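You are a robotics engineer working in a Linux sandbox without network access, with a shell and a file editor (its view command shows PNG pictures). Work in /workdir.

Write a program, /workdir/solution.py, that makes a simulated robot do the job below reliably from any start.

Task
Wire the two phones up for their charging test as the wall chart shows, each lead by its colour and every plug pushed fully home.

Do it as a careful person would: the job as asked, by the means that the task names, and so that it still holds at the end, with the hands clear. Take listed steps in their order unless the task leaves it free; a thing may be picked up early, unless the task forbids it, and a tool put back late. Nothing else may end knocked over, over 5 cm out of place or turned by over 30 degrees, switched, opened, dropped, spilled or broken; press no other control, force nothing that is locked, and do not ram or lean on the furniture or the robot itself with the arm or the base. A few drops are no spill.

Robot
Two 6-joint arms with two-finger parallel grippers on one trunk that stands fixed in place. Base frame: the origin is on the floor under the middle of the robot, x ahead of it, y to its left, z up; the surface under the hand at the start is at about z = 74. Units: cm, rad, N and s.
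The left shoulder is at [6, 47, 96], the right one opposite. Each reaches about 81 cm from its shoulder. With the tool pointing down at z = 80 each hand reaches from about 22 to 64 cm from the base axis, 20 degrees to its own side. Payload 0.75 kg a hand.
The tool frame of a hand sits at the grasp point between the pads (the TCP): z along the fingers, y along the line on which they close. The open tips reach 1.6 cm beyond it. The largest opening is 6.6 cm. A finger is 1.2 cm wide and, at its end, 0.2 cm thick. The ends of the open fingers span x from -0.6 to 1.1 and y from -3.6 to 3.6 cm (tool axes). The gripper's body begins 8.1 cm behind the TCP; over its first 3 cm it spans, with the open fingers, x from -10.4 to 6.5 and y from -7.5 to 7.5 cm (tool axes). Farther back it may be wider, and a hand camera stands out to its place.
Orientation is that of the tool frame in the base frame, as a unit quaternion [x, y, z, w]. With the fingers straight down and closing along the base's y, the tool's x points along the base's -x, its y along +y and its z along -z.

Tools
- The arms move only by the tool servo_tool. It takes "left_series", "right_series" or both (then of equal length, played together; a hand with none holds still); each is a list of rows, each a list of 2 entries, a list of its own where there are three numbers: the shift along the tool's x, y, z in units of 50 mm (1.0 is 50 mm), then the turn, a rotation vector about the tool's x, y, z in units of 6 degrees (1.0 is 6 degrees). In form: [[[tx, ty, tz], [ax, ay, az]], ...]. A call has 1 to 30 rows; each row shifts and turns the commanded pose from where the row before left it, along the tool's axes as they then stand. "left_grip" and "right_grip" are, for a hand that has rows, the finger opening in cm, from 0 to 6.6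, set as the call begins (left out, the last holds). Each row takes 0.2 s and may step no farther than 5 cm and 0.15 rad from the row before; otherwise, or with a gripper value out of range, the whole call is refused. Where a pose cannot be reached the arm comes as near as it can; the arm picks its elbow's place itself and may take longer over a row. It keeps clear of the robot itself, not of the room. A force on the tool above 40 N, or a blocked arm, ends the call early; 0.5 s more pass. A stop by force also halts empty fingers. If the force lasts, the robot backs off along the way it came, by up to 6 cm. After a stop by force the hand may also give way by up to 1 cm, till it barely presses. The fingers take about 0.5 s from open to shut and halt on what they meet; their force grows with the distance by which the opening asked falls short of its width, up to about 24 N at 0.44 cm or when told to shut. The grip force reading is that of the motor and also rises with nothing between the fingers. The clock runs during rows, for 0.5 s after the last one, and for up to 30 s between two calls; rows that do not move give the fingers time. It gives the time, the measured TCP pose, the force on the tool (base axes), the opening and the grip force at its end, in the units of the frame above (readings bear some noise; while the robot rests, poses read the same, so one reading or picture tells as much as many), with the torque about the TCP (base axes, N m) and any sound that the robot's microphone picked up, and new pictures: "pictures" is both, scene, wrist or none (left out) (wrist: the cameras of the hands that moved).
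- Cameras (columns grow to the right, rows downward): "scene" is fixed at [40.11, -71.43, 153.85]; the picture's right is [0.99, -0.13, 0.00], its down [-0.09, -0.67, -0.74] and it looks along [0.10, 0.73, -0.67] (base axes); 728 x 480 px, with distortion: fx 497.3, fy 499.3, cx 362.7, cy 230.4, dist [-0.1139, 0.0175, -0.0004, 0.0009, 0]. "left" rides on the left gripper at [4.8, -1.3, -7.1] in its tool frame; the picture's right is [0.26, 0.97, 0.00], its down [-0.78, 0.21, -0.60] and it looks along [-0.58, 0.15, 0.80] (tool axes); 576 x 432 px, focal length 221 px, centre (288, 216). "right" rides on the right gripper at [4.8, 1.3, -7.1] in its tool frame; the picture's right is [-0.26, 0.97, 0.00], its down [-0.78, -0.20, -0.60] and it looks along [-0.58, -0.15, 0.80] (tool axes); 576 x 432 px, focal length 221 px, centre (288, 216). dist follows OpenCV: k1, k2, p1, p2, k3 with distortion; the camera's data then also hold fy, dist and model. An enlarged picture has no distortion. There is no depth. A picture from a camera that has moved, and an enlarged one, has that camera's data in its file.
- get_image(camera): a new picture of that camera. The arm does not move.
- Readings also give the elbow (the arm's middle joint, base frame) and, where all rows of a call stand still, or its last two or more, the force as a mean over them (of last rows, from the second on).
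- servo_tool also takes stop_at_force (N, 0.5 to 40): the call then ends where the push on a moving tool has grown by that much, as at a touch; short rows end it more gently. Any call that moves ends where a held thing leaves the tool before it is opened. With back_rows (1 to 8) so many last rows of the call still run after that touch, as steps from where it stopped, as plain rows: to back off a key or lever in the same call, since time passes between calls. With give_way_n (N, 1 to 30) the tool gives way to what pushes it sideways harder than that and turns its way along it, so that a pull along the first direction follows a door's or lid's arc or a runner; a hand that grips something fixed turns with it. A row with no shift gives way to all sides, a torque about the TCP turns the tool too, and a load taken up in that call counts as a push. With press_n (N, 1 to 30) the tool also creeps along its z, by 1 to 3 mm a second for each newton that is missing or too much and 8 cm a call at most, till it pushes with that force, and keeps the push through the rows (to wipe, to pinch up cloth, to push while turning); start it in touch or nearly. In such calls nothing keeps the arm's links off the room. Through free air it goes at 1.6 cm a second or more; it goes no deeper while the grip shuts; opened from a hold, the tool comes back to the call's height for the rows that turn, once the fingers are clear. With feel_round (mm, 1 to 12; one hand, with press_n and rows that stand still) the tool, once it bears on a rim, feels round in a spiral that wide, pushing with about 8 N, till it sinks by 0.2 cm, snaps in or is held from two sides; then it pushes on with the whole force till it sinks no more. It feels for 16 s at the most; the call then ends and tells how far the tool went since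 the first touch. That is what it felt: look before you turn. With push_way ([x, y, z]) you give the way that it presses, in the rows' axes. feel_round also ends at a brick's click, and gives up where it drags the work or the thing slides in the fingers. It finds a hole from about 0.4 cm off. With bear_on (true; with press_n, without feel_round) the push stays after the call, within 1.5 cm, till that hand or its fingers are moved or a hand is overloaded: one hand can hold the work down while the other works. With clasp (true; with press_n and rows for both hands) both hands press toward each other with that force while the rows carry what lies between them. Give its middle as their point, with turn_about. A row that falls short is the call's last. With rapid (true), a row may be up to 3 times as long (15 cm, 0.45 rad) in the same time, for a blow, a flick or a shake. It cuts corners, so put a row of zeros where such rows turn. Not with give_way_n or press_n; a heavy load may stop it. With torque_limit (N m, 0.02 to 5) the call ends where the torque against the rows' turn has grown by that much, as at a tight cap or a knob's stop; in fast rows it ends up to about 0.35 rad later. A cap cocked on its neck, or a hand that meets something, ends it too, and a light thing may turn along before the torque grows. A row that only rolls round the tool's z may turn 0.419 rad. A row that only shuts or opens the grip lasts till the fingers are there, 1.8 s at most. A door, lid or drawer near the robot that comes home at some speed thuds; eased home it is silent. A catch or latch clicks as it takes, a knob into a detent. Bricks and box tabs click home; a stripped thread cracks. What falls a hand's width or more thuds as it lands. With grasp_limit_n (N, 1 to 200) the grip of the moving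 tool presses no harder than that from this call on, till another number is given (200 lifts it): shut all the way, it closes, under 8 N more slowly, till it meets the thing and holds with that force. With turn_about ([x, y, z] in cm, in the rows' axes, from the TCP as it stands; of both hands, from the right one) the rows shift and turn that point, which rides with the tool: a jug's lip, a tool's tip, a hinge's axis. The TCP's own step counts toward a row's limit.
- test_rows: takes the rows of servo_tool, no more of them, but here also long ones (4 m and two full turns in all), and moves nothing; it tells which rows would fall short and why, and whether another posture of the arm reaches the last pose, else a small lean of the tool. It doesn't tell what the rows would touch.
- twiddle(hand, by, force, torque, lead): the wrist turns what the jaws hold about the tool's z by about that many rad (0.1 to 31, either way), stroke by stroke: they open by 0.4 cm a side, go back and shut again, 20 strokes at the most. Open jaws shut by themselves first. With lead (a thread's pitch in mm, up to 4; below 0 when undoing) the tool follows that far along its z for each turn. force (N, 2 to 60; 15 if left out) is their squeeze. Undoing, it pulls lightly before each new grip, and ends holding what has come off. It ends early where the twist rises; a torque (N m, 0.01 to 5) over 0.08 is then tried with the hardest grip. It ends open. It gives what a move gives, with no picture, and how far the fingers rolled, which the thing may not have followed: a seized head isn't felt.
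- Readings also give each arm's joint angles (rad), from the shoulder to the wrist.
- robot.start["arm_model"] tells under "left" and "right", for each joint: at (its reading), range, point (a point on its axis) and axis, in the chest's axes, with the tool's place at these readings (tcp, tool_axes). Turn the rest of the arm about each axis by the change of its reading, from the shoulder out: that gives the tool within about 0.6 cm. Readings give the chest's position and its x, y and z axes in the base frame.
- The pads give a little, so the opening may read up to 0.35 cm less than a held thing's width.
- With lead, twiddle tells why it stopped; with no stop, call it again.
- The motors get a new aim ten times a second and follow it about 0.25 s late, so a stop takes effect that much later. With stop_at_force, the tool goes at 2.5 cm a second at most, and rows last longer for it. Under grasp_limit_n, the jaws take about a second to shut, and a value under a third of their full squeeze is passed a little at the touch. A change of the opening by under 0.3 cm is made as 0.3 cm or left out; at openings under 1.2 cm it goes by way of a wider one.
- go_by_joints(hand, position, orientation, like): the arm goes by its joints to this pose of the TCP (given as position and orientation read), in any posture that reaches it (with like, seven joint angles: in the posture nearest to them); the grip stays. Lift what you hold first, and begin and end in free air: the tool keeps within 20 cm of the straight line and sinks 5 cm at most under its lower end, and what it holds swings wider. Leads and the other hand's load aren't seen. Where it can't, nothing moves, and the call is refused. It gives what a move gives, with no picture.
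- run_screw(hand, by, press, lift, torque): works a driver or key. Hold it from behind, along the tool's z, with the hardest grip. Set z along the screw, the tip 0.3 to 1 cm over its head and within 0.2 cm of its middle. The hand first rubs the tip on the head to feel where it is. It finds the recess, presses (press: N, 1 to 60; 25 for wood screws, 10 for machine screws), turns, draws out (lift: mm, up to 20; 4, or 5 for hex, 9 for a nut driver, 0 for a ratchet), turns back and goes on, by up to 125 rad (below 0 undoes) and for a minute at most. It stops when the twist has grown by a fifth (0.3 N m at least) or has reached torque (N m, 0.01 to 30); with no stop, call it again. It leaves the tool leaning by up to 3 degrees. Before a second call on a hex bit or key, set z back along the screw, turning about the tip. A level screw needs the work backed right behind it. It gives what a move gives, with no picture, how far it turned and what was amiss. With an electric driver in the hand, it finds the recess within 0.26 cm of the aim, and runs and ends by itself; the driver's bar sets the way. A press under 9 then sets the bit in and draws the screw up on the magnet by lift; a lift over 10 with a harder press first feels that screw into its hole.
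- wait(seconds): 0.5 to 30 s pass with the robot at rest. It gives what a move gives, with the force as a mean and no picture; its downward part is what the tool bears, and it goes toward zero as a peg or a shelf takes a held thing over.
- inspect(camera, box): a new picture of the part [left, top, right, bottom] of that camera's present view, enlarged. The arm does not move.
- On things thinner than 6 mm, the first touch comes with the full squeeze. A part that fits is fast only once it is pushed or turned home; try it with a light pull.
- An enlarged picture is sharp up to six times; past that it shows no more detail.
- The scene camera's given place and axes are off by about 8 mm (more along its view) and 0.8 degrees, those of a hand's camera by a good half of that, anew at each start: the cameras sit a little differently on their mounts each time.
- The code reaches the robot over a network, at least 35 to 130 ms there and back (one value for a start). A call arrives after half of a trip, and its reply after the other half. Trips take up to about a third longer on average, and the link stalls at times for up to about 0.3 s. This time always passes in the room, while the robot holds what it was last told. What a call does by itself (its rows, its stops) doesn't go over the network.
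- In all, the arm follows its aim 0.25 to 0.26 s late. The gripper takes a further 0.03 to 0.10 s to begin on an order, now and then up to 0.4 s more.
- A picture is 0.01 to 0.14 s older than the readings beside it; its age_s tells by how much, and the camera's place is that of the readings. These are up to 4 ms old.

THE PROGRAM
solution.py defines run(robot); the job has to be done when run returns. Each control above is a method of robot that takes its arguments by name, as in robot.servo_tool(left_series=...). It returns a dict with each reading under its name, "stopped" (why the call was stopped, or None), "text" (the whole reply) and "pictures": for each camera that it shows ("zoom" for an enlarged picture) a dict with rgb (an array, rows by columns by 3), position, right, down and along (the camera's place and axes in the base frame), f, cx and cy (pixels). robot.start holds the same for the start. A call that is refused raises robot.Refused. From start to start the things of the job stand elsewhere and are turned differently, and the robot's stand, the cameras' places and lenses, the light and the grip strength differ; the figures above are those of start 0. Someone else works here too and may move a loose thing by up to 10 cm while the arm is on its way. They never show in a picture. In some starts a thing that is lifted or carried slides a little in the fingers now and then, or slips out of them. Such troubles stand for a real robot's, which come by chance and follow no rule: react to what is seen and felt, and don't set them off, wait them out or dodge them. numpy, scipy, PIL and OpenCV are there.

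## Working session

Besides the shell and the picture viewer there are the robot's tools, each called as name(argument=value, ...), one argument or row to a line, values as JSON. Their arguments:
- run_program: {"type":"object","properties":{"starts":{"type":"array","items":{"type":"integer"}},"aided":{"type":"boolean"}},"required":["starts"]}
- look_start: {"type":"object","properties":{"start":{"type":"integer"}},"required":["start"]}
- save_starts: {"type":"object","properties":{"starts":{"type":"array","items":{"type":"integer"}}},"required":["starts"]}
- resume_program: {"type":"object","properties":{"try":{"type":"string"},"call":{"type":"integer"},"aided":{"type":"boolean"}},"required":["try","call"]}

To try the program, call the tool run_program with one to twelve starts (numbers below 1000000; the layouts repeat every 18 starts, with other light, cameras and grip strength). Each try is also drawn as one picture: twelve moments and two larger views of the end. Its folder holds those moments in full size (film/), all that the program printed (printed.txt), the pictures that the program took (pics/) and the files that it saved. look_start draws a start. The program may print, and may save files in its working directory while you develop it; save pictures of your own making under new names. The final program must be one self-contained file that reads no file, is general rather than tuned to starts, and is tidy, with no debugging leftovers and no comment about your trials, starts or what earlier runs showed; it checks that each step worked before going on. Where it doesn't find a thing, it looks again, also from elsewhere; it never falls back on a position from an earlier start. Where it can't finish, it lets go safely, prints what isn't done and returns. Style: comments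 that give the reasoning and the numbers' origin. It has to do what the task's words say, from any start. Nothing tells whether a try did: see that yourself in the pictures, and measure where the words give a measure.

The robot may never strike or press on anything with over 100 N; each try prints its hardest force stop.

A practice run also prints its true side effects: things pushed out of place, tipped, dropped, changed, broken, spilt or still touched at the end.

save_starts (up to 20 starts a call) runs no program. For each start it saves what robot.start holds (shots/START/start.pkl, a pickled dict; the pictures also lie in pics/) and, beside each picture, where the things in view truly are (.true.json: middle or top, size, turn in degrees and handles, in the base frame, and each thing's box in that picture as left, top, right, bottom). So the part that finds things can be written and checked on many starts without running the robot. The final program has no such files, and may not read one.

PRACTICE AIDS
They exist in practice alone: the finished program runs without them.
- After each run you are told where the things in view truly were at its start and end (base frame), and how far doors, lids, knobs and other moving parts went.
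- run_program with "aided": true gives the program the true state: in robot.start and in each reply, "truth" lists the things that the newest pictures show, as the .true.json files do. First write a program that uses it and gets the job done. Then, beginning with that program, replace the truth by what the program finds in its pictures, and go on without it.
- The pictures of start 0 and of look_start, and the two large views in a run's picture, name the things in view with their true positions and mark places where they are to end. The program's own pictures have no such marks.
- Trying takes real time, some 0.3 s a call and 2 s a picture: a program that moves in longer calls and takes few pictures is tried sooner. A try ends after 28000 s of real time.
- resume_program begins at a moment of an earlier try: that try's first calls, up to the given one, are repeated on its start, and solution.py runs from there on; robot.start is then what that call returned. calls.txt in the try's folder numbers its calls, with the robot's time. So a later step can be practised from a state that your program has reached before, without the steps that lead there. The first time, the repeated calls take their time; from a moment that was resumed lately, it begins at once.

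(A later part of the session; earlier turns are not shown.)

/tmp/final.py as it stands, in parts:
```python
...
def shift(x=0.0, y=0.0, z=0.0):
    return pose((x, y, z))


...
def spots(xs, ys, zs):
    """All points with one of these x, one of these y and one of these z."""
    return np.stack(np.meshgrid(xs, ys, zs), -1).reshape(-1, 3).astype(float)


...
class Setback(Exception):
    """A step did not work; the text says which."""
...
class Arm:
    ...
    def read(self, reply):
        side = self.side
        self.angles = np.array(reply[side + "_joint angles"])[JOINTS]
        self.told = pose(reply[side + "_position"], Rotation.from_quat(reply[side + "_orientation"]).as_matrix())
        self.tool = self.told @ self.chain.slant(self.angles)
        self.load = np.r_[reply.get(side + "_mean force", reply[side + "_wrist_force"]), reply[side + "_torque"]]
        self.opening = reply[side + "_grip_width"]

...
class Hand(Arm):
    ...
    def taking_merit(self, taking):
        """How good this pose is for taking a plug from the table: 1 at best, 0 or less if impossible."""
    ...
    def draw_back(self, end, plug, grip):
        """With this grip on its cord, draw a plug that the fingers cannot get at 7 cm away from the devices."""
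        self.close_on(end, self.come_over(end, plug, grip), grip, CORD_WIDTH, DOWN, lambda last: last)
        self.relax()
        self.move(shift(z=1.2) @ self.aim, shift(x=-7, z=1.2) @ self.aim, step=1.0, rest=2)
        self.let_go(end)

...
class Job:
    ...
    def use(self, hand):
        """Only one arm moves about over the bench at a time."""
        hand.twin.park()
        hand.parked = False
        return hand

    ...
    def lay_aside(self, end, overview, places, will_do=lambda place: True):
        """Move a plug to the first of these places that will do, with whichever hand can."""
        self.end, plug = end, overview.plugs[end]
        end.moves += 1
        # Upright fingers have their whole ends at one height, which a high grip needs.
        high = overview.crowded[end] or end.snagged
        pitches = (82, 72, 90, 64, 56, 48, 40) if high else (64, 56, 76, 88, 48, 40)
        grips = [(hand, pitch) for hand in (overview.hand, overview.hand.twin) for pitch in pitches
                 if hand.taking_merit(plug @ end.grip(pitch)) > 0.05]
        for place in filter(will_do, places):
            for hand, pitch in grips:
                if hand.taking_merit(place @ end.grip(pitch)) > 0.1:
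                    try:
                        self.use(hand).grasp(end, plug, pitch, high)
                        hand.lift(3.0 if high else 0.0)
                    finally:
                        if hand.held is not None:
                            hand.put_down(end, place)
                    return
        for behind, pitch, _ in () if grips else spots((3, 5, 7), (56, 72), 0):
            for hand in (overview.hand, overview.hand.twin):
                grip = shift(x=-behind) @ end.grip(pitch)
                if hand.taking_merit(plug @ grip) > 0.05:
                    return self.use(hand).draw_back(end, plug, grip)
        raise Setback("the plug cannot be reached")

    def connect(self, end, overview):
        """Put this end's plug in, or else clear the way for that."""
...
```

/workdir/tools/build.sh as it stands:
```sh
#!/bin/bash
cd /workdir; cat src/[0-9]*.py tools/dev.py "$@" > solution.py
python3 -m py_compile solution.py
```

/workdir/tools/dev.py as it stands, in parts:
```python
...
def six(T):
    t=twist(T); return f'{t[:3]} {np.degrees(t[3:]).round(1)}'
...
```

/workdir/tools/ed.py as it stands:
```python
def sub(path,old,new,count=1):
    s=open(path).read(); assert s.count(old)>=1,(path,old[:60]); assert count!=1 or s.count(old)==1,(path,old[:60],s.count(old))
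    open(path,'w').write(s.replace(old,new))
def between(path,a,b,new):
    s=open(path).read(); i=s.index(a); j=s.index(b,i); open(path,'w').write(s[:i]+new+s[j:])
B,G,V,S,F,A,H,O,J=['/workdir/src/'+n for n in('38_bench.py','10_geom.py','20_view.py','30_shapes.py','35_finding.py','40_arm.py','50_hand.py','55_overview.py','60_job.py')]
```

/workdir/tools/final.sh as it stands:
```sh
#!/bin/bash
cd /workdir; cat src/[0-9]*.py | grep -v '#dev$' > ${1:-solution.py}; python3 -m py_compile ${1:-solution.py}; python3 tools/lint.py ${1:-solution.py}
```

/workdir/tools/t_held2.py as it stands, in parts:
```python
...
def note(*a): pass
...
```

```bash
cd /workdir && cat src/40_arm.py src/38_bench.py
```

```text
# ---------------------------------------------------------------------------
# The arms.
# ---------------------------------------------------------------------------

JOINTS = [0, 1, 3, 4, 5, 6]  # the third of the seven readings belongs to no joint
FULL_OPEN = 6.6
STILL = [[0.0, 0.0, 0.0], [0.0, 0.0, 0.0]]
# N m per rad: force readings against the joints' lag, with the tool held fast.
STIFFNESS = np.array([77.0, 210.0, 160.0, 50.0, 95.0, 12.0])
# Friction leaves a joint 5 to 15 mrad behind its command. A run-up of three
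# times that is sure to take up the lag from one side.
RUN_UP = np.array([0.02, 0.045, 0.045, 0.02, 0.025, 0.025])


def camera_pose(picture):
    axes = np.column_stack([picture["right"], picture["down"], picture["along"]])
    return pose(picture["position"], Rotation.from_matrix(axes).as_matrix())


class Chain:
    """An arm's kinematics, from robot.start["arm_model"]."""

    def __init__(self, start, side):
        model = start["arm_model"][side]
        chest = pose(start["chest position"], np.transpose(start["chest axes"]))
        self.at = np.array(model["at"])[JOINTS]
        self.limits = np.array(model["range"])[JOINTS]
        self.points = carry(chest, model["point"])[JOINTS]
        self.axes = unit(np.array(model["axis"])[JOINTS] @ chest[:3, :3].T)
        self.tool = chest @ pose(model["tcp"], Rotation.from_matrix(np.transpose(model["tool_axes"])).as_matrix())
        self.offsets = np.zeros(6)  # how far each joint is truly turned beyond its reading

    def forward(self, angles):
        """The tool's pose at these joint readings, and how it shifts and turns (base axes) with each joint."""
        turns = Rotation.from_rotvec(self.axes * (angles + self.offsets - self.at)[:, None]).as_matrix()
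        moved, points, axes = np.eye(4), [], []
        for point, axis, matrix in zip(self.points, self.axes, turns):
            points.append(carry(moved, point))
            axes.append(moved[:3, :3] @ axis)
            moved = moved @ pose(point - matrix @ point, matrix)
        tool = moved @ self.tool
        return tool, np.vstack([np.cross(axes, tool[:3, 3] - np.array(points)).T, np.transpose(axes)])

    def slant(self, angles):
        """The tool's true pose in the frame that the robot tells for it, which knows nothing of the offsets."""
        return inverse(self.forward(angles - self.offsets)[0]) @ self.forward(angles)[0]

    def solve(self, target, angles):
        """Joint angles near `angles` that give the target, or None."""
        scale = np.array([1, 1, 1, 20, 20, 20.0])  # a radian counts like the hand's length
        for _ in range(40):
            tool, rates = self.forward(angles)
            miss = difference(tool, target) * scale
            if np.abs(miss).max() < 0.005:
                return angles
            rates = rates * scale[:, None]
            step = np.linalg.solve(rates.T @ rates + 0.02 * np.eye(6), rates.T @ miss)
            angles = angles + step * min(1.0, 0.3 / np.abs(step).max())
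        return None

    def posture(self, target, near):
        """Joint angles for the target with the wrist bent as at the start, or None.

        The same pose can be had with the forearm spun half round and the
        wrist bent the other way. Keeping to one of the two, the wrist never
        has to pass through straight, where the arm cannot follow.
        """
        angles = self.solve(target, near)
        if angles is None:
            return None
        if angles[4] < 0:
            angles = angles * (1, 1, 1, 1, -1, 1) + (0, 0, 0, np.pi, 0, np.pi)
        return self.solve(target, (angles + np.pi) % (2 * np.pi) - np.pi)

    def ease(self, angles):
        """1 well off the joints' limits, the stretched elbow and the straight wrist; 0 or less at them."""
        if angles is None:
            return 0.0
        room = np.minimum(angles - self.limits[:, 0], self.limits[:, 1] - angles).min()
        return min(1.0, (room - 0.05) / 0.25, (angles[2] - 0.3) / 0.5, (angles[4] - 0.1) / 0.3)

    def glide(self, start, end, step):
        """Poses between two postures: the TCP goes straight, and the wrist's joints turn evenly."""
        first, last = (self.forward(angles)[0][:3, 3] for angles in (start, end))
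        count = int(np.ceil(max(np.linalg.norm(last - first) / step, np.abs(end - start).max() / 0.16)))
        freedom = np.array([1, 1, 1, 0.02, 0.02, 0])
        poses = []
        for share in np.arange(1, count) / max(count, 1):
            angles = start + share * (end - start)
            for _ in range(3):
                tool, rates = self.forward(angles)
                rates = rates[:3] * freedom
                miss = first + share * (last - first) - tool[:3, 3]
                angles = angles + freedom * (rates.T @ np.linalg.solve(rates @ rates.T + np.eye(3), miss))
            poses.append(self.forward(angles)[0])
        return poses


def difference(start, end):
    """Shift and turn from one pose to another, in base axes."""
    return np.r_[end[:3, 3] - start[:3, 3], Rotation.from_matrix(end[:3, :3] @ start[:3, :3].T).as_rotvec()]


def displaced(start, six):
    return pose(start[:3, 3] + six[:3], Rotation.from_rotvec(six[3:]).as_matrix() @ start[:3, :3])


def route(start, targets, step, angle=0.14):
    """Poses on the straight ways from target to target, at most `step` cm and `angle` rad apart."""
    poses = [start]
    for target in targets:
        last, way = poses[-1], difference(poses[-1], target)
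        count = int(np.ceil(max(np.linalg.norm(way[:3]) / step, np.linalg.norm(way[3:]) / angle, 1)))
        poses += [displaced(last, way * (k + 1) / count) for k in range(count)]
    return poses[1:]


class Arm:
    """One arm with its camera.

    `tool` is the measured pose and `aim` the commanded one, both set right for
    the joints' offsets. `told` and `sent` are the same as the robot has them.
    """

    def __init__(self, robot, side):
        self.robot, self.side = robot, side
        self.chain = Chain(robot.start, side)
        self.read(robot.start)
        self.assume(self.tool)
        self.told_mount = inverse(self.told) @ camera_pose(robot.start["pictures"][side])
        self.mount = self.told_mount
        self.twin = None  # the other arm
        self.sounds = []

    def read(self, reply):
        side = self.side
        self.angles = np.array(reply[side + "_joint angles"])[JOINTS]
        self.told = pose(reply[side + "_position"], Rotation.from_quat(reply[side + "_orientation"]).as_matrix())
        self.tool = self.told @ self.chain.slant(self.angles)
        self.load = np.r_[reply.get(side + "_mean force", reply[side + "_wrist_force"]), reply[side + "_torque"]]
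        self.opening = reply[side + "_grip_width"]

    def assume(self, aim):
        """Take this pose, close to the tool's, to be the commanded one."""
        self.aim, self.sent = aim, aim @ inverse(self.chain.slant(self.angles))

    def set_offsets(self, offsets):
        self.chain.offsets = offsets
        slant = self.chain.slant(self.angles)
        self.tool, self.aim = self.told @ slant, self.sent @ slant

    def as_told(self, poses):
        """A run of true poses as they have to be commanded."""
        angles = self.angles
        for target in poses:
            solved = self.chain.solve(target, angles)
            angles = angles if solved is None else solved
            yield target @ inverse(self.chain.slant(angles))

    def play(self, poses, grip=None, rest=0):
        """Command these poses, and then `rest` rows that stand still. True if it ran to its end."""
        rows, last = [], self.sent
        for target in route(last, self.as_told(poses), 4.8, 0.148):
            step = twist(inverse(last) @ target)
            rows.append([(step[:3] / 5.0).tolist(), (np.degrees(step[3:]) / 6.0).tolist()])
            last = target
        rows += [STILL] * rest
        options = {} if grip is None else {self.side + "_grip": float(grip)}
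        for first in range(0, len(rows), 30):
            try:
                reply = self.robot.servo_tool(**{self.side + "_series": rows[first:first + 30]}, **options)
            except self.robot.Refused as refusal:
                raise Setback(f"a move was refused ({refusal})") from refusal
            self.read(reply)
            self.twin.read(reply)
            self.sounds += [text for text in reply["text"].splitlines() if text.startswith("heard")]
            if reply["stopped"] or "out of reach" in reply["text"]:
                # A stop makes both arms forget their aims.
                for arm in (self, self.twin) if reply["stopped"] else (self,):
                    arm.assume(arm.tool)
                return False
        self.aim, self.sent = [self.aim, *poses][-1], last
        # In free air the tool stays within 2 cm of its aim. If not, the reckoning of the aim has slipped.
        if np.linalg.norm(self.load[:3]) < 7 and np.linalg.norm(difference(self.tool, self.aim)[:3]) > 2.0:
            pulling = self.sprung(self.tool, -self.load)
            if np.linalg.norm(difference(pulling, self.aim)[:3]) > 2.0:
                note(self, "RESYNC", difference(pulling, self.aim)[:3])  #dev
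                self.assume(pulling)
        return True

    def move(self, *targets, step=1.5, **options):
        """Short straight moves, `step` cm a row."""
        return self.play(route(self.aim, targets, step), **options)

    def travel(self, *targets, step=3.5, **options):
        """Long moves through free air, in which the hand may turn a lot."""
        poses, angles = [], self.chain.solve(self.aim, self.angles)
        for target in targets:
            goal = self.chain.posture(target, self.angles if angles is None else angles)
            if angles is None or goal is None:
                poses += route((poses or [self.aim])[-1], [target], step)
            else:
                poses += self.chain.glide(angles, goal, step) + [target]
            angles = goal
        return self.play(poses, **options)

    def joints_for(self, target):
        angles = self.chain.solve(target, self.angles)
        if angles is None:
            raise Setback("the place is out of reach")
        return angles

    def arrive(self, aim, way, distance):
        """Come to `aim` along the direction `way`, from `distance` cm before it.

        Each joint comes briskly and always from the same side. Its lag is then
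        the same each time, to a millimetre at the tool, and so an error that
        was seen after one arrival can be taken off the next aim. Joints that
        the way itself hardly turns get a run-up, which is over by halfway.
        """
        angles = self.joints_for(aim)
        travel = np.linalg.solve(self.chain.forward(angles)[1], np.r_[way * distance, 0, 0, 0])
        extra = np.sign(travel + 0.002) * np.maximum(RUN_UP - 0.6 * np.abs(travel), 0)
        poses = [self.chain.forward(angles - travel * left - extra * run_up)[0]
                 for left, run_up in ((1, 1), (1, 1), (0.8, 0.5), (0.6, 0.1), (0.4, 0), (0.2, 0))]
        return self.move(*poses, aim, step=2.5, rest=3)

    def sprung(self, aim, wrench):
        """The aim at which the soft joints press with `wrench` (N, N m) more than at `aim`.

        A plain step ahead would press mostly along the arm, not along the step.
        """
        angles = self.chain.solve(aim, self.angles)
        if angles is None:
            raise Setback("the place is out of reach")
        torques = self.chain.forward(self.angles)[1].T @ (wrench * (0.01, 0.01, 0.01, 1, 1, 1))
        return self.chain.forward(angles + torques / STIFFNESS)[0]

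    def wrench(self, point, force):
        """A force at a point, as force and torque about the TCP."""
        return np.r_[force, np.cross(point - self.tool[:3, 3], force) / 100.0]

    def relax(self):
        """Stop pressing, so that the hand does not spring when it comes free."""
        for _ in range(3):
            if np.linalg.norm(self.load[:3]) > 5:
                self.move(self.sprung(self.aim, self.load), rest=2)

    def view_of(self, picture):
        told = camera_pose(picture) @ inverse(self.told_mount)
        return View(picture, told @ self.chain.slant(self.angles), self.mount, self.opening)

    def look(self):
        return self.view_of(self.robot.get_image(camera=self.side)["pictures"][self.side])

    def look_at(self, points, margin=0.0):
        """An enlarged picture that holds these points, and `margin` cm round them."""
        whole = self.robot.start["pictures"][self.side]
        view = View(whole, self.tool, self.mount, self.opening)
        points = np.reshape(points, (-1, 3))
        pixels = view.pixels(points)
        border = margin * view.f / np.linalg.norm(points - view.eye, axis=1).min()
        zoom = np.clip(np.min(view.size / (np.ptp(pixels, axis=0) + 2 * border + 1)), 1.0, 6.0)
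        if zoom < 1.1:
            return self.look()
        half = np.ceil(view.size[0] / zoom / 8) * np.array([4, 3])
        middle = np.round(np.clip((pixels.min(0) + pixels.max(0)) / 2, half, view.size - half))
        box = [int(value) for value in np.r_[middle - half, middle + half]]
        return self.view_of(self.robot.inspect(camera=self.side, box=box)["pictures"]["zoom"])

    def find_mount(self, picture):
        """Find where the camera truly sits, from the fingers in its picture."""
        view = View(picture, np.eye(4), self.told_mount, self.opening)
        outline = finger_outline(self.opening)
        # The mount is off by some millimetres: try shifts of up to 1.3 cm, then fit.
        steps = np.arange(-1.3, 1.31, 0.1)
        shifts = np.stack(np.meshgrid(steps, steps, steps[::2]), -1).reshape(-1, 1, 3)
        pixels, normals = normals_in(view, outline.points + shifts, outline.tangents)
        level = np.log(cv2.GaussianBlur(view.rgb.mean(2), (0, 0), 1.5) + 10)
        contrast = sample(level, pixels + 2.5 * normals) - sample(level, pixels - 2.5 * normals)
        best = pose(shifts[np.clip(contrast, -0.5, 0.5).sum(1).argmax(), 0])
        fit = fit_outline(view, lambda *_: outline, best, spread(0.5, 0.35), 0.25)
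        self.mount = inverse(fit.pose) @ self.told_mount




# ---------------------------------------------------------------------------
# The devices and the leads' ends.
# ---------------------------------------------------------------------------


class Setback(Exception):
    """A step did not work; the text says which."""


class Miss(Setback):
    """One try at a socket did not work; another can be made with the same grip."""


class Device:
    """A device, with the pose at which it was last seen."""

    def __init__(self, name):
        self.name, self.pose = name, None
        self.sure = False  # it has been seen since anything last went amiss
        self.ends = []

    def level(self):
        self.pose = upright(*self.pose[:2, 3], TABLE, heading(self.pose))

    def edges(self, *plugs):
        """Gives outline_of(view, pose): what the fingers, its own plugs and these (shape, pose) do not hide."""
        plugs += tuple((end.shape, end.socket()) for end in self.ends if end.home)

        def outline_of(view, where):
            outline = DEVICE_OUTLINES[self.name]
            points = carry(where, outline.points)
            # A printed stroke has to be three pixels wide to show two edges.
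            hidden = (outline.parts == "print") & (view.f / np.linalg.norm(points - view.eye, axis=1) < 22)
            hidden |= view.behind_fingers(points, 0.04)
            for shape, place in plugs:
                for solid in (*shape.solids.values(), shape.cord()):
                    hidden |= view.behind(points, solid, place, 0.08)
            return outline[~hidden]
        return outline_of

    def spot(self, view):
        """Seek the device all over a whole picture. True if it is found."""
        edges = self.edges()
        # The supply's front is narrow, so its colours tell little of how it is turned.
        guesses = turned(rough_device(view, self.name), *((6, 4) if self.name == "supply" else (4, 3)))
        # The distance is the least sure, so the fit is begun from several.
        starts = [slide_outline(view, edges, guesses, 2.1, 0.3, [depth]) for depth in (0, -1.5, 1.5, -3, 3, 4.5)]
        fit = max((fit_outline(view, edges, start, spread(1.5, (4, 4, 5)), 0.5) for start in starts),
                  key=lambda fit: fit.share)
        keep(fit); note(None, "spot", self.name, six(fit.pose), fit.share, fit.count)  #dev
        found = fit.share > 0.58 and fit.count > 65
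        if found:
            self.pose, self.sure = fit.pose, True
        return found

    def renew(self, view, reach, *plugs):
        """Measure the pose anew in a close view; it is known to `reach` cm. True if the view shows enough for that."""
        edges = self.edges(*plugs)
        start = slide_outline(view, edges, turned(self.pose, 3, reach > 1.5), reach, reach / 10,
                              np.linspace(-reach, reach, 5))
        trust = spread(reach, (0.3 + reach / 3, 0.3 + reach / 3, 0.5 + 1.5 * reach))
        fit = fit_outline(view, edges, self.pose, trust, max(0.15, reach / 4), start=start)
        keep(fit); self.fit = (round(fit.share, 2), fit.count)  #dev
        if fit.share > 0.55 and fit.count >= 8:
            self.pose = fit.pose
            return True
        if fit.count > 30 * fit.share or reach > 1.5:
            note(None, "socket lost", fit.share, fit.count)  #dev
            raise Setback("the device is not where it was")
        return False


class End:
    """One end of a lead, and the socket that the wall chart gives it."""

    def __init__(self, colour, shape, device, label):
        self.colour, self.shape, self.device, self.label = colour, shape, device, label
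        device.ends.append(self)
        self.place = shift(0, *SOCKETS[device.name][label])
        self.partner = None  # the lead's other end
        self.wing = 1 if shape is BANANA else -1  # its lead hangs to the left of the meter's middle, or to the right
        self.roll = 0  # degrees: a round pin goes in at any roll, which frees the hand to lean sideways
        self.hand, self.pitch = None, None  # how it was put in
        self.home = False
        self.snagged = False  # the last grip on it caught another cord as well
        self.moves, self.setbacks = 0, 0
        self.trouble = "it was not tried"

    def __str__(self):
        return f"{self.colour} {self.shape.name} plug into {self.device.name} {self.label}"

    def socket(self):
        """The plug's pose when it is home."""
        return self.device.pose @ self.place @ turn("x", self.roll)

    def spans(self, where):
        """Is this pose, from left to right, between the lead's two sockets?"""
        return (where - self.socket())[1, 3] * (where - self.partner.socket())[1, 3] < 0

    def front(self):
        """The part of the device's front round the socket."""
        return carry(self.device.pose @ self.place, spots(0, (-8, 8), (-3.8, 3.0)))

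    def outline(self, view, where):
        """The plug's edges that can be seen past the fingers."""
        outline = self.shape.outline(view, where, PLUG_WEIGHTS[self.colour])
        points = carry(where, outline.points)
        # A black plug has no edge to show where a black finger is behind it.
        return outline[~(view.over_fingers(points) if self.colour == "black" else view.behind_fingers(points, 0.03))]

    def outline_at_socket(self, view, where):
        """Without the shoulder, which is lost against a socket of the plug's own colour."""
        outline = self.outline(view, where)
        return outline if self.shape is WIDE else outline[outline.points[:, 0] < -0.5]

    def starts(self, view, guesses, reach):
        """Poses to fit the plug from: the likeliest guess, and where sliding the guesses by up to `reach` cm leads."""
        yield guesses[0]
        for choice in (guesses[:1], guesses):
            for outline_of in (self.outline, lambda *where: self.outline(*where) + self.shape.rim):
                # A glossy top can be lighter or darker than what is behind it, so edges of any kind count.
                yield slide_outline(view, outline_of, choice, reach, reach / 12, (-0.4, 0, 0.4), any_colour=True)

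    def grip(self, pitch):
        """The tool's pose in the plug's frame: finger ends level with its underside, well behind the shoulder."""
        axes = hand_axes(pitch)
        corner = np.array([0.85 - self.shape.length, 0, -self.shape.height / 2])
        return pose(corner - carry(axes, FINGER_NEAR), axes[:3, :3])
```

```bash
cd /workdir && cat > /tmp/e.py <<'EOF'
exec(open('tools/ed.py').read())
sub(J,'''        for behind, pitch, _ in () if grips else spots((3, 5, 7), (56, 72), 0):
            for hand in (overview.hand, overview.hand.twin):
                grip = shift(x=-behind) @ end.grip(pitch)
                if hand.taking_merit(plug @ grip) > 0.05:
                    note(hand, "DRAW", end, six(plug), behind, pitch)  #dev
                    return self.use(hand).draw_back(end, plug, grip)
        raise Setback("the plug cannot be reached")
''','''        if grips:
            raise Setback("there is no place to lay the plug aside")
        for grip in (shift(x=-behind) @ end.grip(pitch) for behind in (3, 5, 7) for pitch in (56, 72)):
            for hand in (overview.hand, overview.hand.twin):
                if hand.taking_merit(plug @ grip) > 0.05:
                    note(hand, "DRAW", end, six(plug), six(grip))  #dev
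                    return self.use(hand).draw_back(end, plug, grip)
        raise Setback("the plug cannot be reached")
''')
EOF
python3 /tmp/e.py && bash tools/build.sh && bash tools/final.sh /tmp/final.py; cat src/55_overview.py
```

```text
undefined set()
unused [] []
attrs never read set()
self-attrs undefined set()
long []


# ---------------------------------------------------------------------------
# The bench from above: which plug should go in next, and where one can wait.
# ---------------------------------------------------------------------------


def bow(first, second):
    """Points along a lead whose plugs are at these poses. The cord is stiff and takes a smooth bow."""
    tails = [carry(plug, (-3.5, 0, 0)) for plug in (first, second)]
    out = 0.6 * np.sqrt(max(CORD_LENGTH ** 2 - np.sum((tails[0] - tails[1]) ** 2), 100))
    t = np.linspace(0, 1, 40)[:, None]
    return ((1 - t) ** 3 * tails[0] + 3 * t * (1 - t) ** 2 * (tails[0] - out * first[:3, 0])
            + 3 * t ** 2 * (1 - t) * (tails[1] - out * second[:3, 0]) + t ** 3 * tails[1])


def waist(plug):
    """Where the fingers take a plug."""
    return carry(plug, (-1.6, 0, 0))


class Overview:
    """The loose plugs as a hand sees them from above.

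    The cord of a plug that is in hangs over the bench, and a finger that
    presses it down levers that plug loose. So no plug should be left to lie
    where another one's cord will hang. And a lead of the left wing must not
    get linked with one of the right: they are too short for that.
    """

    def __init__(self, hand, ends, x, y):
        self.hand, self.ends = hand, ends
        self.plan = Plan(hand.look_down(x, y))
        self.plugs = {}  # poses by end
        self.crowded = {}  # by end: is another cord in the fingers' way?
        for colour in sorted({end.colour for end in ends if not end.home}):
            loose = sorted((end for end in ends if end.colour == colour and not end.home),
                           key=lambda end: end.socket()[1, 3])
            found = self.loose_plugs(loose[0], y)
            for rank, end in enumerate(loose):
                fitting = sorted((plug for plug in found if plug[0] is end.shape), key=lambda plug: plug[1][1, 3])
                if fitting:
                    # Of two banana plugs the left one goes to the left socket, so the lead isn't twisted.
                    _, self.plugs[end], self.crowded[end] = (
                        fitting[rank] if len(fitting) == len(loose) == 2
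                        else min(fitting, key=lambda plug: abs(plug[1][1, 3] - end.socket()[1, 3])))

    def loose_plugs(self, end, y):
        """The plugs of this end's colour near y, each checked in an enlarged picture: (shape, pose, crowded)."""
        solids = [(box_solid((-4.5, -1.6, -1.5), (0, 1.6, 1.5)), other.socket()) for other in self.ends if other.home]
        for device in self.hand.devices:
            depth, half, height = DEVICE_SIZES[device.name]
            solids.append((box_solid((-0.8, -half - 0.8, 0), (depth + 0.8, half + 0.8, height + 0.5)), device.pose))
        found = []
        for middle in self.plan.plugs(end.colour, solids)[:4]:
            if abs(middle[1, 3] - y) < 30 and len(found) < 2 - end.partner.home:
                view, fits = self.hand.look_at(carry(middle, spots((-3, 3), (-3, 3), 0))), {}
                for rival in {end.shape: end, end.partner.shape: end.partner}.values():
                    # From afar a plug's nose can be taken for its tail.
                    guesses = [middle @ turn("z", degrees) @ shift(x=rival.shape.length / 2) for degrees in (0, 180)]
                    starts = (slide_outline(view, rival.outline, turned(guess, 6, 2), 0.8, 0.08, (-1, 0, 1))
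                              for guess in guesses)
                    fits[rival.shape] = best_fit(view, rival.outline, starts, spread(0.7, (3, 3, 8)), 0.3)
                shape, fit = max(fits.items(), key=lambda item: item[1].share)
                keep(fit); note(self.hand, "loose", end.colour, shape.name, six(fit.pose), [round(f.share, 2) for f in fits.values()], fit.count, crowded(view, shape, fit.pose), overlaid(view, shape, fit.pose))  #dev
                if fit.share > 0.55 and fit.count > 45:
                    lying = upright(*fit.pose[:2, 3], TABLE + shape.height / 2, heading(fit.pose))
                    found.append((shape, lying, crowded(view, shape, fit.pose)))
        return found

    def course(self, end):
        """Points under this end's cord, once the plug is in."""
        far = self.plugs.get(end.partner, end.partner.socket())
        return np.vstack([carry(end.socket(), spots(-np.arange(13.0), 0, 0)), bow(end.socket(), far)])

    def beyond(self, end, y):
        """The loose plugs of the other wing that this end would be past, or abreast of, at y."""
        return [other for other, plug in self.plugs.items()
                if other.wing != end.wing and end.wing * (y - plug[1, 3]) < 1]

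    def tangle(self):
        """Two ends, of the left and of the right wing, whose plugs lie past each other; or None."""
        return next(((end, other) for end, plug in self.plugs.items() for other in self.beyond(end, plug[1, 3])
                     if end.wing > 0 and end.moves + other.moves < 2), None)

    def upper(self, first, second):
        """Of two ends whose leads cross, the one that is on top: it can be lifted back across the other.

        The lead beneath shows as two pieces that touch the other's colour.
        """
        x, y, _ = (self.plugs[first] + self.plugs[second])[:3, 3] / 2
        self.hand.look_down(26, y)
        colours = colour_maps(self.hand.look_at(spots((x - 22, x - 3), (y - 8, y + 8), TABLE)))
        masks, pieces = [(colours[end.colour] > 0.5).astype(np.uint8) for end in (first, second)], []
        for own, other in (masks, masks[::-1]):
            _, labels, sizes, _ = cv2.connectedComponentsWithStats(own)
            touching = np.unique(labels[own * cv2.dilate(other, np.ones((11, 11))) > 0])
            pieces.append(np.sum(sizes[touching, cv2.CC_STAT_AREA] > 60))
        note(self.hand, "UPPER", first, second, pieces)  #dev
        return first if pieces[0] < pieces[1] else second

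    def covered_by(self, end):
        """The other leads' plugs that this end's cord would hang over or shut in, unless moved twice already."""
        shut_in = self.beyond(end, end.socket()[1, 3])
        return [other for other, plug in self.plugs.items() if other.colour != end.colour and other.moves < 2
                and (other in shut_in or nearest(waist(plug), self.course(end)) < 3.0)]

    def shuts_in(self, end):
        """Would this end close its bow round a loose plug whose socket is outside it, or leave no other choice?

        Carried out of the bow, that plug would drag it along and pull one of its ends out.
        """
        return any(end.spans(plug) and not end.spans(other.socket())
                   and (end.partner.home or other.partner.home and other.spans(end.socket()))
                   for other, plug in self.plugs.items() if other.colour != end.colour)

    def side(self, end):
        """1 if this end goes to the left of its partner, else -1."""
        return 1 if end.socket()[1, 3] > end.partner.socket()[1, 3] else -1

    def hemmed_in(self, end):
        """Should this plug first be taken away from another cord? After two moves only a caught cord counts."""
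        return end.snagged or self.crowded[end] and end.moves < 2

    def hindrance(self, end):
        """0 if this end can go in now. Worst of all is to carry it across its own lead."""
        crossing = (end.partner in self.plugs
                    and self.side(end) * (end.socket()[1, 3] - self.plugs[end.partner][1, 3]) < 5)
        return 6 * crossing + 3.5 * self.shuts_in(end) + 2 * self.hemmed_in(end) + len(self.covered_by(end))

    def spots_for(self, end, pull, shunned=()):
        """Poses at which this end's plug can wait, the best first.

        They are bare all round, off the cords of the `shunned` ends, on its own wing and near
        to where it lies; `pull` (0 to 1) says how far nearness to its socket counts instead.
        """
        plug, socket = self.plugs[end], end.socket()
        places = spots(np.arange(34, 50.0), np.arange(-42, 43.0), plug[2, 3])
        waists = places - (1.6, 0, 0)
        worth = np.min([self.plan.room(waists) - 1.2] + [self.plan.room(waists + (x, 0, 0)) for x in (-2.5, 3)], axis=0)
        worth = 2 * np.minimum(worth, 1.8)
        for device in self.hand.devices:
            # Close to a front the cords hang high, and a plug that is let go may creep forward by 3 cm.
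            half = DEVICE_SIZES[device.name][1]
            worth += 0.6 * np.minimum(nearest(places, carry(device.pose, spots(0, np.arange(-half, half), 0))), 9)
        for other in self.ends:
            limits = [self.plugs[other][1, 3]] if other in self.plugs else []
            if other.colour != end.colour and (other.home or other in shunned):
                worth += np.minimum(nearest(waists, self.course(other)), 4.5)
                limits.append(other.socket()[1, 3])
            for y in limits if other.wing != end.wing else ():
                worth += 2 * np.clip(end.wing * (places[:, 1] - y), -3, 3)
        if end.partner in self.plugs:
            worth += np.clip(self.side(end) * (places[:, 1] - self.plugs[end.partner][1, 3]), -4, 4)
        worth -= (1 - 0.7 * pull) * np.linalg.norm(places - plug[:3, 3], axis=1) / 6
        worth -= pull * np.abs(places[:, 1] - socket[1, 3]) / 12
        return [upright(*places[index], heading(socket)) for index in np.argsort(-worth)[:300:3]]
```

run_program(
  starts=[0,1,5,7,14,10,15,2],
  aided=true,
)

```text
start 0: the program ran to its end; ended at 843 s after 558 calls; force stops 0; side effects: none; picture: runs/033_start0/film.png
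truly, at the start (base frame, cm): red lead middle [30.4, 6.1, 74.3]; red banana plug middle [41.2, 12.4, 74.5], turned -79.0 degrees; red banana plug middle [42.8, 4.6, 74.5], turned -79.0 degrees; black lead middle [30.4, 30.5, 74.3]; black banana plug middle [42.8, 31.3, 74.5], turned -105.0 degrees; black banana plug middle [40.7, 23.6, 74.5], turned -105.0 degrees; blue lead middle [27.3, -7.2, 74.2]; blue wide usb plug middle [38.7, -3.1, 74.5], turned -90.0 degrees; blue small usb plug middle [38.8, -11.1, 74.4], turned -90.0 degrees; white lead middle [34.9, -19.7, 74.2]; white wide usb plug middle [46.7, -22.2, 74.5], turned -121.0 degrees; white small usb plug middle [42.6, -29.1, 74.4], turned -121.0 degrees; charge meter middle [58.0, 5.5, 78.8], turned -90.0 degrees; bench supply middle [60.4, 25.3, 81.5], turned -92.0 degrees; phone holder middle [61.3, -17.6, 76.3], turned -89.0 degrees
truly, at the end (base frame, cm): red lead middle [38.5, 15.8, 76.0]; red banana plug middle [49.7, 22.8, 78.0], turned -92.0 degrees; red banana plug middle [50.0, 8.5, 78.0], turned -90.0 degrees; black lead middle [38.7, 21.1, 76.2]; black banana plug middle [49.9, 28.8, 78.0], turned -92.0 degrees; black banana plug middle [50.0, 13.0, 78.0], turned -90.0 degrees; blue lead middle [40.9, -13.2, 76.0]; blue wide usb plug middle [49.7, -2.0, 78.0], turned -90.0 degrees; blue small usb plug middle [52.4, -23.2, 78.0], turned -92.0 degrees; white lead middle [40.1, -5.3, 76.1]; white wide usb plug middle [49.6, 2.6, 78.0], turned -87.0 degrees; white small usb plug middle [52.3, -12.3, 78.0], turned -88.0 degrees; bench supply middle [60.4, 25.3, 81.5], turned -92.0 degrees

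start 1: the program ran to its end; ended at 777 s after 547 calls; force stops 1, the hardest at 40 N; side effects: none; picture: runs/033_start1/film.png
truly, at the start (base frame, cm): red lead middle [31.0, 0.8, 74.3]; red banana plug middle [41.2, 8.0, 74.5], turned -73.0 degrees; red banana plug middle [43.5, 0.4, 74.5], turned -73.0 degrees; black lead middle [25.8, 20.2, 74.3]; black banana plug middle [35.0, 28.6, 74.5], turned -66.0 degrees; black banana plug middle [38.2, 21.2, 74.5], turned -66.0 degrees; blue lead middle [25.7, -2.7, 74.3]; blue wide usb plug middle [37.0, 1.7, 74.5], turned -88.0 degrees; blue small usb plug middle [37.2, -6.3, 74.4], turned -88.0 degrees; white lead middle [32.2, -18.4, 74.2]; white wide usb plug middle [42.9, -12.8, 74.5], turned -82.0 degrees; white small usb plug middle [44.1, -20.7, 74.4], turned -82.0 degrees; phone holder middle [62.2, -19.0, 76.3], turned -85.0 degrees; charge meter middle [59.7, 4.8, 78.8], turned -94.0 degrees
truly, at the end (base frame, cm): red lead middle [40.3, 14.1, 76.1]; red banana plug middle [51.9, 20.7, 78.0], turned -83.0 degrees; red banana plug middle [51.8, 8.3, 78.0], turned -94.0 degrees; black lead middle [40.2, 19.5, 76.0]; black banana plug middle [51.2, 26.6, 78.0], turned -83.0 degrees; black banana plug middle [52.1, 12.8, 78.0], turned -94.0 degrees; blue lead middle [42.5, -14.3, 76.2]; blue wide usb plug middle [50.9, -2.2, 78.0], turned -93.0 degrees; blue small usb plug middle [53.9, -25.2, 78.0], turned -87.0 degrees; white lead middle [41.5, -6.8, 75.9]; white wide usb plug middle [51.2, 2.5, 78.0], turned -93.0 degrees; white small usb plug middle [52.8, -14.4, 78.0], turned -85.0 degrees; bench supply middle [62.1, 24.9, 81.5], turned -83.0 degrees

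start 5: the program ran to its end; ended at 760 s after 506 calls; force stops 0; side effects: none; picture: runs/033_start5/film.png
truly, at the start (base frame, cm): red lead middle [28.8, 14.0, 74.3]; red banana plug middle [39.1, 21.0, 74.5], turned -75.0 degrees; red banana plug middle [41.2, 13.3, 74.5], turned -75.0 degrees; black lead middle [33.6, 30.5, 74.3]; black banana plug middle [44.6, 36.4, 74.5], turned -80.0 degrees; black banana plug middle [46.0, 28.6, 74.5], turned -80.0 degrees; blue lead middle [32.0, -8.5, 74.2]; blue wide usb plug middle [41.5, -1.0, 74.5], turned -71.0 degrees; blue small usb plug middle [44.1, -8.4, 74.4], turned -73.0 degrees; white lead middle [30.0, -14.2, 74.4]; white wide usb plug middle [41.9, -13.3, 74.5], turned -102.0 degrees; white small usb plug middle [40.4, -20.3, 74.4], turned -102.0 degrees; phone holder middle [58.1, -13.3, 76.3], turned -91.0 degrees; charge meter middle [58.0, 10.5, 78.8], turned -90.0 degrees; bench supply middle [66.0, 31.8, 81.5], turned -72.0 degrees
truly, at the end (base frame, cm): red lead middle [42.5, 20.6, 76.0]; red banana plug middle [56.9, 25.7, 78.0], turned -72.0 degrees; red banana plug middle [50.1, 13.5, 78.0], turned -90.0 degrees; black lead middle [41.4, 25.1, 76.1]; black banana plug middle [55.0, 31.4, 78.0], turned -72.0 degrees; black banana plug middle [50.1, 18.0, 78.0], turned -90.0 degrees; blue lead middle [39.2, -7.7, 76.0]; blue wide usb plug middle [49.7, 3.0, 78.0], turned -88.0 degrees; blue small usb plug middle [49.2, -18.6, 78.0], turned -92.0 degrees; white lead middle [38.7, 0.7, 76.0]; white wide usb plug middle [49.7, 7.8, 78.0], turned -90.0 degrees; white small usb plug middle [49.3, -7.7, 78.0], turned -91.0 degrees; bench supply middle [66.0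, 31.8, 81.5], turned -72.0 degrees

start 7: the program ran to its end; ended at 1083 s after 733 calls; force stops 0; side effects: none; picture: runs/033_start7/film.png
truly, at the start (base frame, cm): red lead middle [32.0, -6.8, 74.3]; red banana plug middle [43.3, -1.9, 74.5], turned -90.0 degrees; red banana plug middle [44.3, -9.8, 74.5], turned -85.0 degrees; black lead middle [30.2, 11.9, 74.3]; black banana plug middle [42.4, 14.3, 74.5], turned -98.0 degrees; black banana plug middle [41.4, 6.4, 74.5], turned -98.0 degrees; blue lead middle [25.8, -8.0, 74.3]; blue wide usb plug middle [38.1, -7.2, 74.5], turned -106.0 degrees; blue small usb plug middle [35.6, -14.7, 74.4], turned -102.0 degrees; white lead middle [30.9, -25.2, 74.2]; white wide usb plug middle [42.9, -23.6, 74.5], turned -102.0 degrees; white small usb plug middle [41.2, -31.5, 74.4], turned -102.0 degrees; bench supply middle [60.5, 14.4, 81.5], turned -92.0 degrees; charge meter middle [58.1, -4.5, 78.8], turned -87.0 degrees
truly, at the end (base frame, cm): red lead middle [38.4, 4.7, 76.3]; red banana plug middle [49.8, 11.9, 78.0], turned -92.0 degrees; red banana plug middle [49.9, -1.9, 78.0], turned -87.0 degrees; black lead middle [38.6, 10.5, 76.0]; black banana plug middle [50.0, 17.9, 78.0], turned -92.0 degrees; black banana plug middle [49.6, 2.6, 78.0], turned -87.0 degrees; blue lead middle [39.5, -22.0, 76.2]; blue wide usb plug middle [50.2, -12.4, 78.0], turned -87.0 degrees; blue small usb plug middle [48.4, -34.6, 78.0], turned -94.0 degrees; white lead middle [40.0, -17.4, 77.2]; white wide usb plug middle [49.8, -7.7, 78.0], turned -87.0 degrees; white small usb plug middle [48.8, -23.7, 78.0], turned -92.0 degrees; phone holder middle [57.5, -29.4, 76.3],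 turned -92.0 degrees

start 14: the program ran to its end; ended at 853 s after 587 calls; force stops 1, the hardest at 40 N; side effects: none; picture: runs/033_start14/film.png
truly, at the start (base frame, cm): red lead middle [37.8, 15.5, 74.3]; red banana plug middle [49.5, 19.8, 74.5], turned -88.0 degrees; red banana plug middle [49.7, 11.8, 74.5], turned -88.0 degrees; black lead middle [28.7, 23.4, 74.2]; black banana plug middle [41.2, 24.3, 74.5], turned -104.0 degrees; black banana plug middle [39.0, 16.7, 74.6], turned -103.0 degrees; blue lead middle [32.1, 2.6, 74.2]; blue wide usb plug middle [43.5, 6.5, 74.5], turned -90.0 degrees; blue small usb plug middle [43.5, -1.5, 74.4], turned -90.0 degrees; white lead middle [34.5, -13.7, 74.2]; white wide usb plug middle [46.2, -10.8, 74.5], turned -95.0 degrees; white small usb plug middle [45.5, -18.8, 74.4], turned -95.0 degrees; charge meter middle [62.7, 11.8, 78.8], turned -86.0 degrees; phone holder middle [61.2, -13.9, 76.3], turned -91.0 degrees; bench supply middle [67.5, 30.3, 81.5], turned -91.0 degrees
truly, at the end (base frame, cm): red lead middle [44.9, 19.3, 77.9]; red banana plug middle [56.9, 27.5, 78.0], turned -91.0 degrees; red banana plug middle [54.4, 14.1, 78.0], turned -86.0 degrees; black lead middle [44.4, 27.0, 76.0]; black banana plug middle [57.0, 33.5, 78.0], turned -91.0 degrees; black banana plug middle [54.1, 18.6, 78.0], turned -86.0 degrees; blue lead middle [43.6, -7.3, 76.0]; blue wide usb plug middle [54.9, 3.7, 78.0], turned -86.0 degrees; blue small usb plug middle [52.2, -19.3, 78.0], turned -92.0 degrees; white lead middle [42.8, 1.1, 76.0]; white wide usb plug middle [54.5, 8.4, 78.0], turned -86.0 degrees; white small usb plug middle [52.3, -8.3, 78.0],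 turned -90.0 degrees

start 10: the program ran to its end; ended at 878 s after 605 calls; force stops 0; side effects: none; picture: runs/033_start10/film.png
truly, at the start (base frame, cm): red lead middle [33.1, -4.9, 74.4]; red banana plug middle [45.0, -1.0, 74.5], turned -88.0 degrees; red banana plug middle [44.9, -9.0, 74.5], turned -91.0 degrees; black lead middle [31.9, 3.2, 74.4]; black banana plug middle [39.6, 13.0, 74.5], turned -55.0 degrees; black banana plug middle [43.9, 6.2, 74.5], turned -59.0 degrees; blue lead middle [39.6, -24.8, 74.2]; blue wide usb plug middle [49.6, -18.1, 74.5], turned -76.0 degrees; blue small usb plug middle [51.6, -25.8, 74.4], turned -76.0 degrees; white lead middle [37.1, -40.4, 74.2]; white wide usb plug middle [46.1, -32.3, 74.5], turned -67.0 degrees; white small usb plug middle [49.2, -39.6, 74.4], turned -67.0 degrees; charge meter middle [60.6, -10.0, 78.8], turned -90.0 degrees; bench supply middle [65.6, 9.9, 81.5], turned -81.0 degrees; phone holder middle [65.0, -34.0, 76.3], turned -99.0 degrees
truly, at the end (base frame, cm): red lead middle [42.6, -0.1, 76.3]; red banana plug middle [55.6, 5.4, 78.0], turned -82.0 degrees; red banana plug middle [52.6, -7.0, 78.0], turned -90.0 degrees; black lead middle [42.3, 3.6, 76.0]; black banana plug middle [54.7, 11.3, 78.0], turned -81.0 degrees; black banana plug middle [52.6, -2.5, 78.0], turned -90.0 degrees; blue lead middle [43.5, -28.1, 76.0]; blue wide usb plug middle [52.3, -17.6, 78.0], turned -89.0 degrees; blue small usb plug middle [55.3, -38.1, 78.0], turned -99.0 degrees; white lead middle [43.9, -20.9, 76.1]; white wide usb plug middle [52.3, -12.8, 78.0], turned -90.0 degrees; white small usb plug middle [57.0, -27.3, 78.0], turned -99.0 degrees

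start 15: the program ran to its end; ended at 864 s after 596 calls; force stops 0; side effects: none; picture: runs/033_start15/film.png
truly, at the start (base frame, cm): red lead middle [33.8, -12.0, 74.3]; red banana plug middle [42.3, -2.9, 74.5], turned -62.0 degrees; red banana plug middle [46.1, -9.9, 74.5], turned -62.0 degrees; black lead middle [33.0, 3.5, 74.3]; black banana plug middle [41.7, 12.4, 74.5], turned -63.0 degrees; black banana plug middle [45.4, 5.3, 74.5], turned -63.0 degrees; blue lead middle [28.7, -24.7, 74.2]; blue wide usb plug middle [38.7, -18.0, 74.5], turned -76.0 degrees; blue small usb plug middle [40.7, -25.8, 74.4], turned -76.0 degrees; white lead middle [26.2, -43.9, 74.2]; white wide usb plug middle [33.4, -34.2, 74.5], turned -56.0 degrees; white small usb plug middle [37.9, -40.8, 74.4], turned -56.0 degrees; charge meter middle [58.0, -9.5, 78.8], turned -90.0 degrees; phone holder middle [57.4, -32.8, 76.3], turned -92.0 degrees
truly, at the end (base frame, cm): red lead middle [42.6, 2.2, 76.3]; red banana plug middle [57.3, 6.5, 78.0], turned -92.0 degrees; red banana plug middle [50.0, -6.5, 78.0], turned -90.0 degrees; black lead middle [43.0, 7.6, 75.9]; black banana plug middle [57.5, 12.5, 78.0], turned -92.0 degrees; black banana plug middle [50.0, -2.0, 78.0], turned -90.0 degrees; blue lead middle [38.6, -27.1, 76.2]; blue wide usb plug middle [49.7, -17.1, 78.0], turned -89.0 degrees; blue small usb plug middle [48.3, -37.9, 78.0], turned -94.0 degrees; white lead middle [38.2, -19.1, 76.0]; white wide usb plug middle [49.7, -12.3, 78.0], turned -89.0 degrees; white small usb plug middle [48.6, -27.0, 78.0], turned -92.0 degrees; phone holder middle [57.4, -32.8, 76.3], turned -92.0 degrees

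start 2: the program ran to its end; ended at 896 s after 604 calls; force stops 0; side effects: none; picture: runs/033_start2/film.png
truly, at the start (base frame, cm): red lead middle [29.6, 0.0, 74.3]; red banana plug middle [41.8, -2.6, 74.5], turned -121.0 degrees; red banana plug middle [37.7, -9.5, 74.5], turned -121.0 degrees; black lead middle [34.0, 10.6, 74.3]; black banana plug middle [46.4, 11.9, 74.5], turned -103.0 degrees; black banana plug middle [44.7, 4.1, 74.5], turned -103.0 degrees; blue lead middle [27.1, -17.4, 74.2]; blue wide usb plug middle [39.0, -15.1, 74.5], turned -99.0 degrees; blue small usb plug middle [37.8, -23.0, 74.4], turned -99.0 degrees; white lead middle [30.0, -33.2, 74.2]; white wide usb plug middle [41.6, -29.6, 74.5], turned -92.0 degrees; white small usb plug middle [41.3, -37.6, 74.4], turned -92.0 degrees; charge meter middle [58.0, -9.5, 78.8], turned -90.0 degrees; bench supply middle [63.8, 11.0, 81.5], turned -77.0 degrees; phone holder middle [61.3, -33.0, 76.3], turned -98.0 degrees
truly, at the end (base frame, cm): red lead middle [41.0, 1.3, 76.3]; red banana plug middle [54.1, 5.7, 78.0], turned -77.0 degrees; red banana plug middle [50.0, -6.5, 78.0], turned -90.0 degrees; black lead middle [40.1, 3.3, 76.1]; black banana plug middle [52.8, 11.5, 78.0], turned -77.0 degrees; black banana plug middle [50.0, -2.0, 78.0], turned -90.0 degrees; blue lead middle [40.3, -27.0, 76.0]; blue wide usb plug middle [49.7, -17.0, 78.0], turned -90.0 degrees; blue small usb plug middle [51.6, -37.1, 78.0], turned -101.0 degrees; white lead middle [40.6, -19.6, 76.2]; white wide usb plug middle [49.7, -12.3, 78.0], turned -90.0 degrees; white small usb plug middle [53.2, -26.3, 78.1], turned -98.0 degrees; phone holder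 middle [61.3, -33.0, 76.3], turned -98.0 degrees
```

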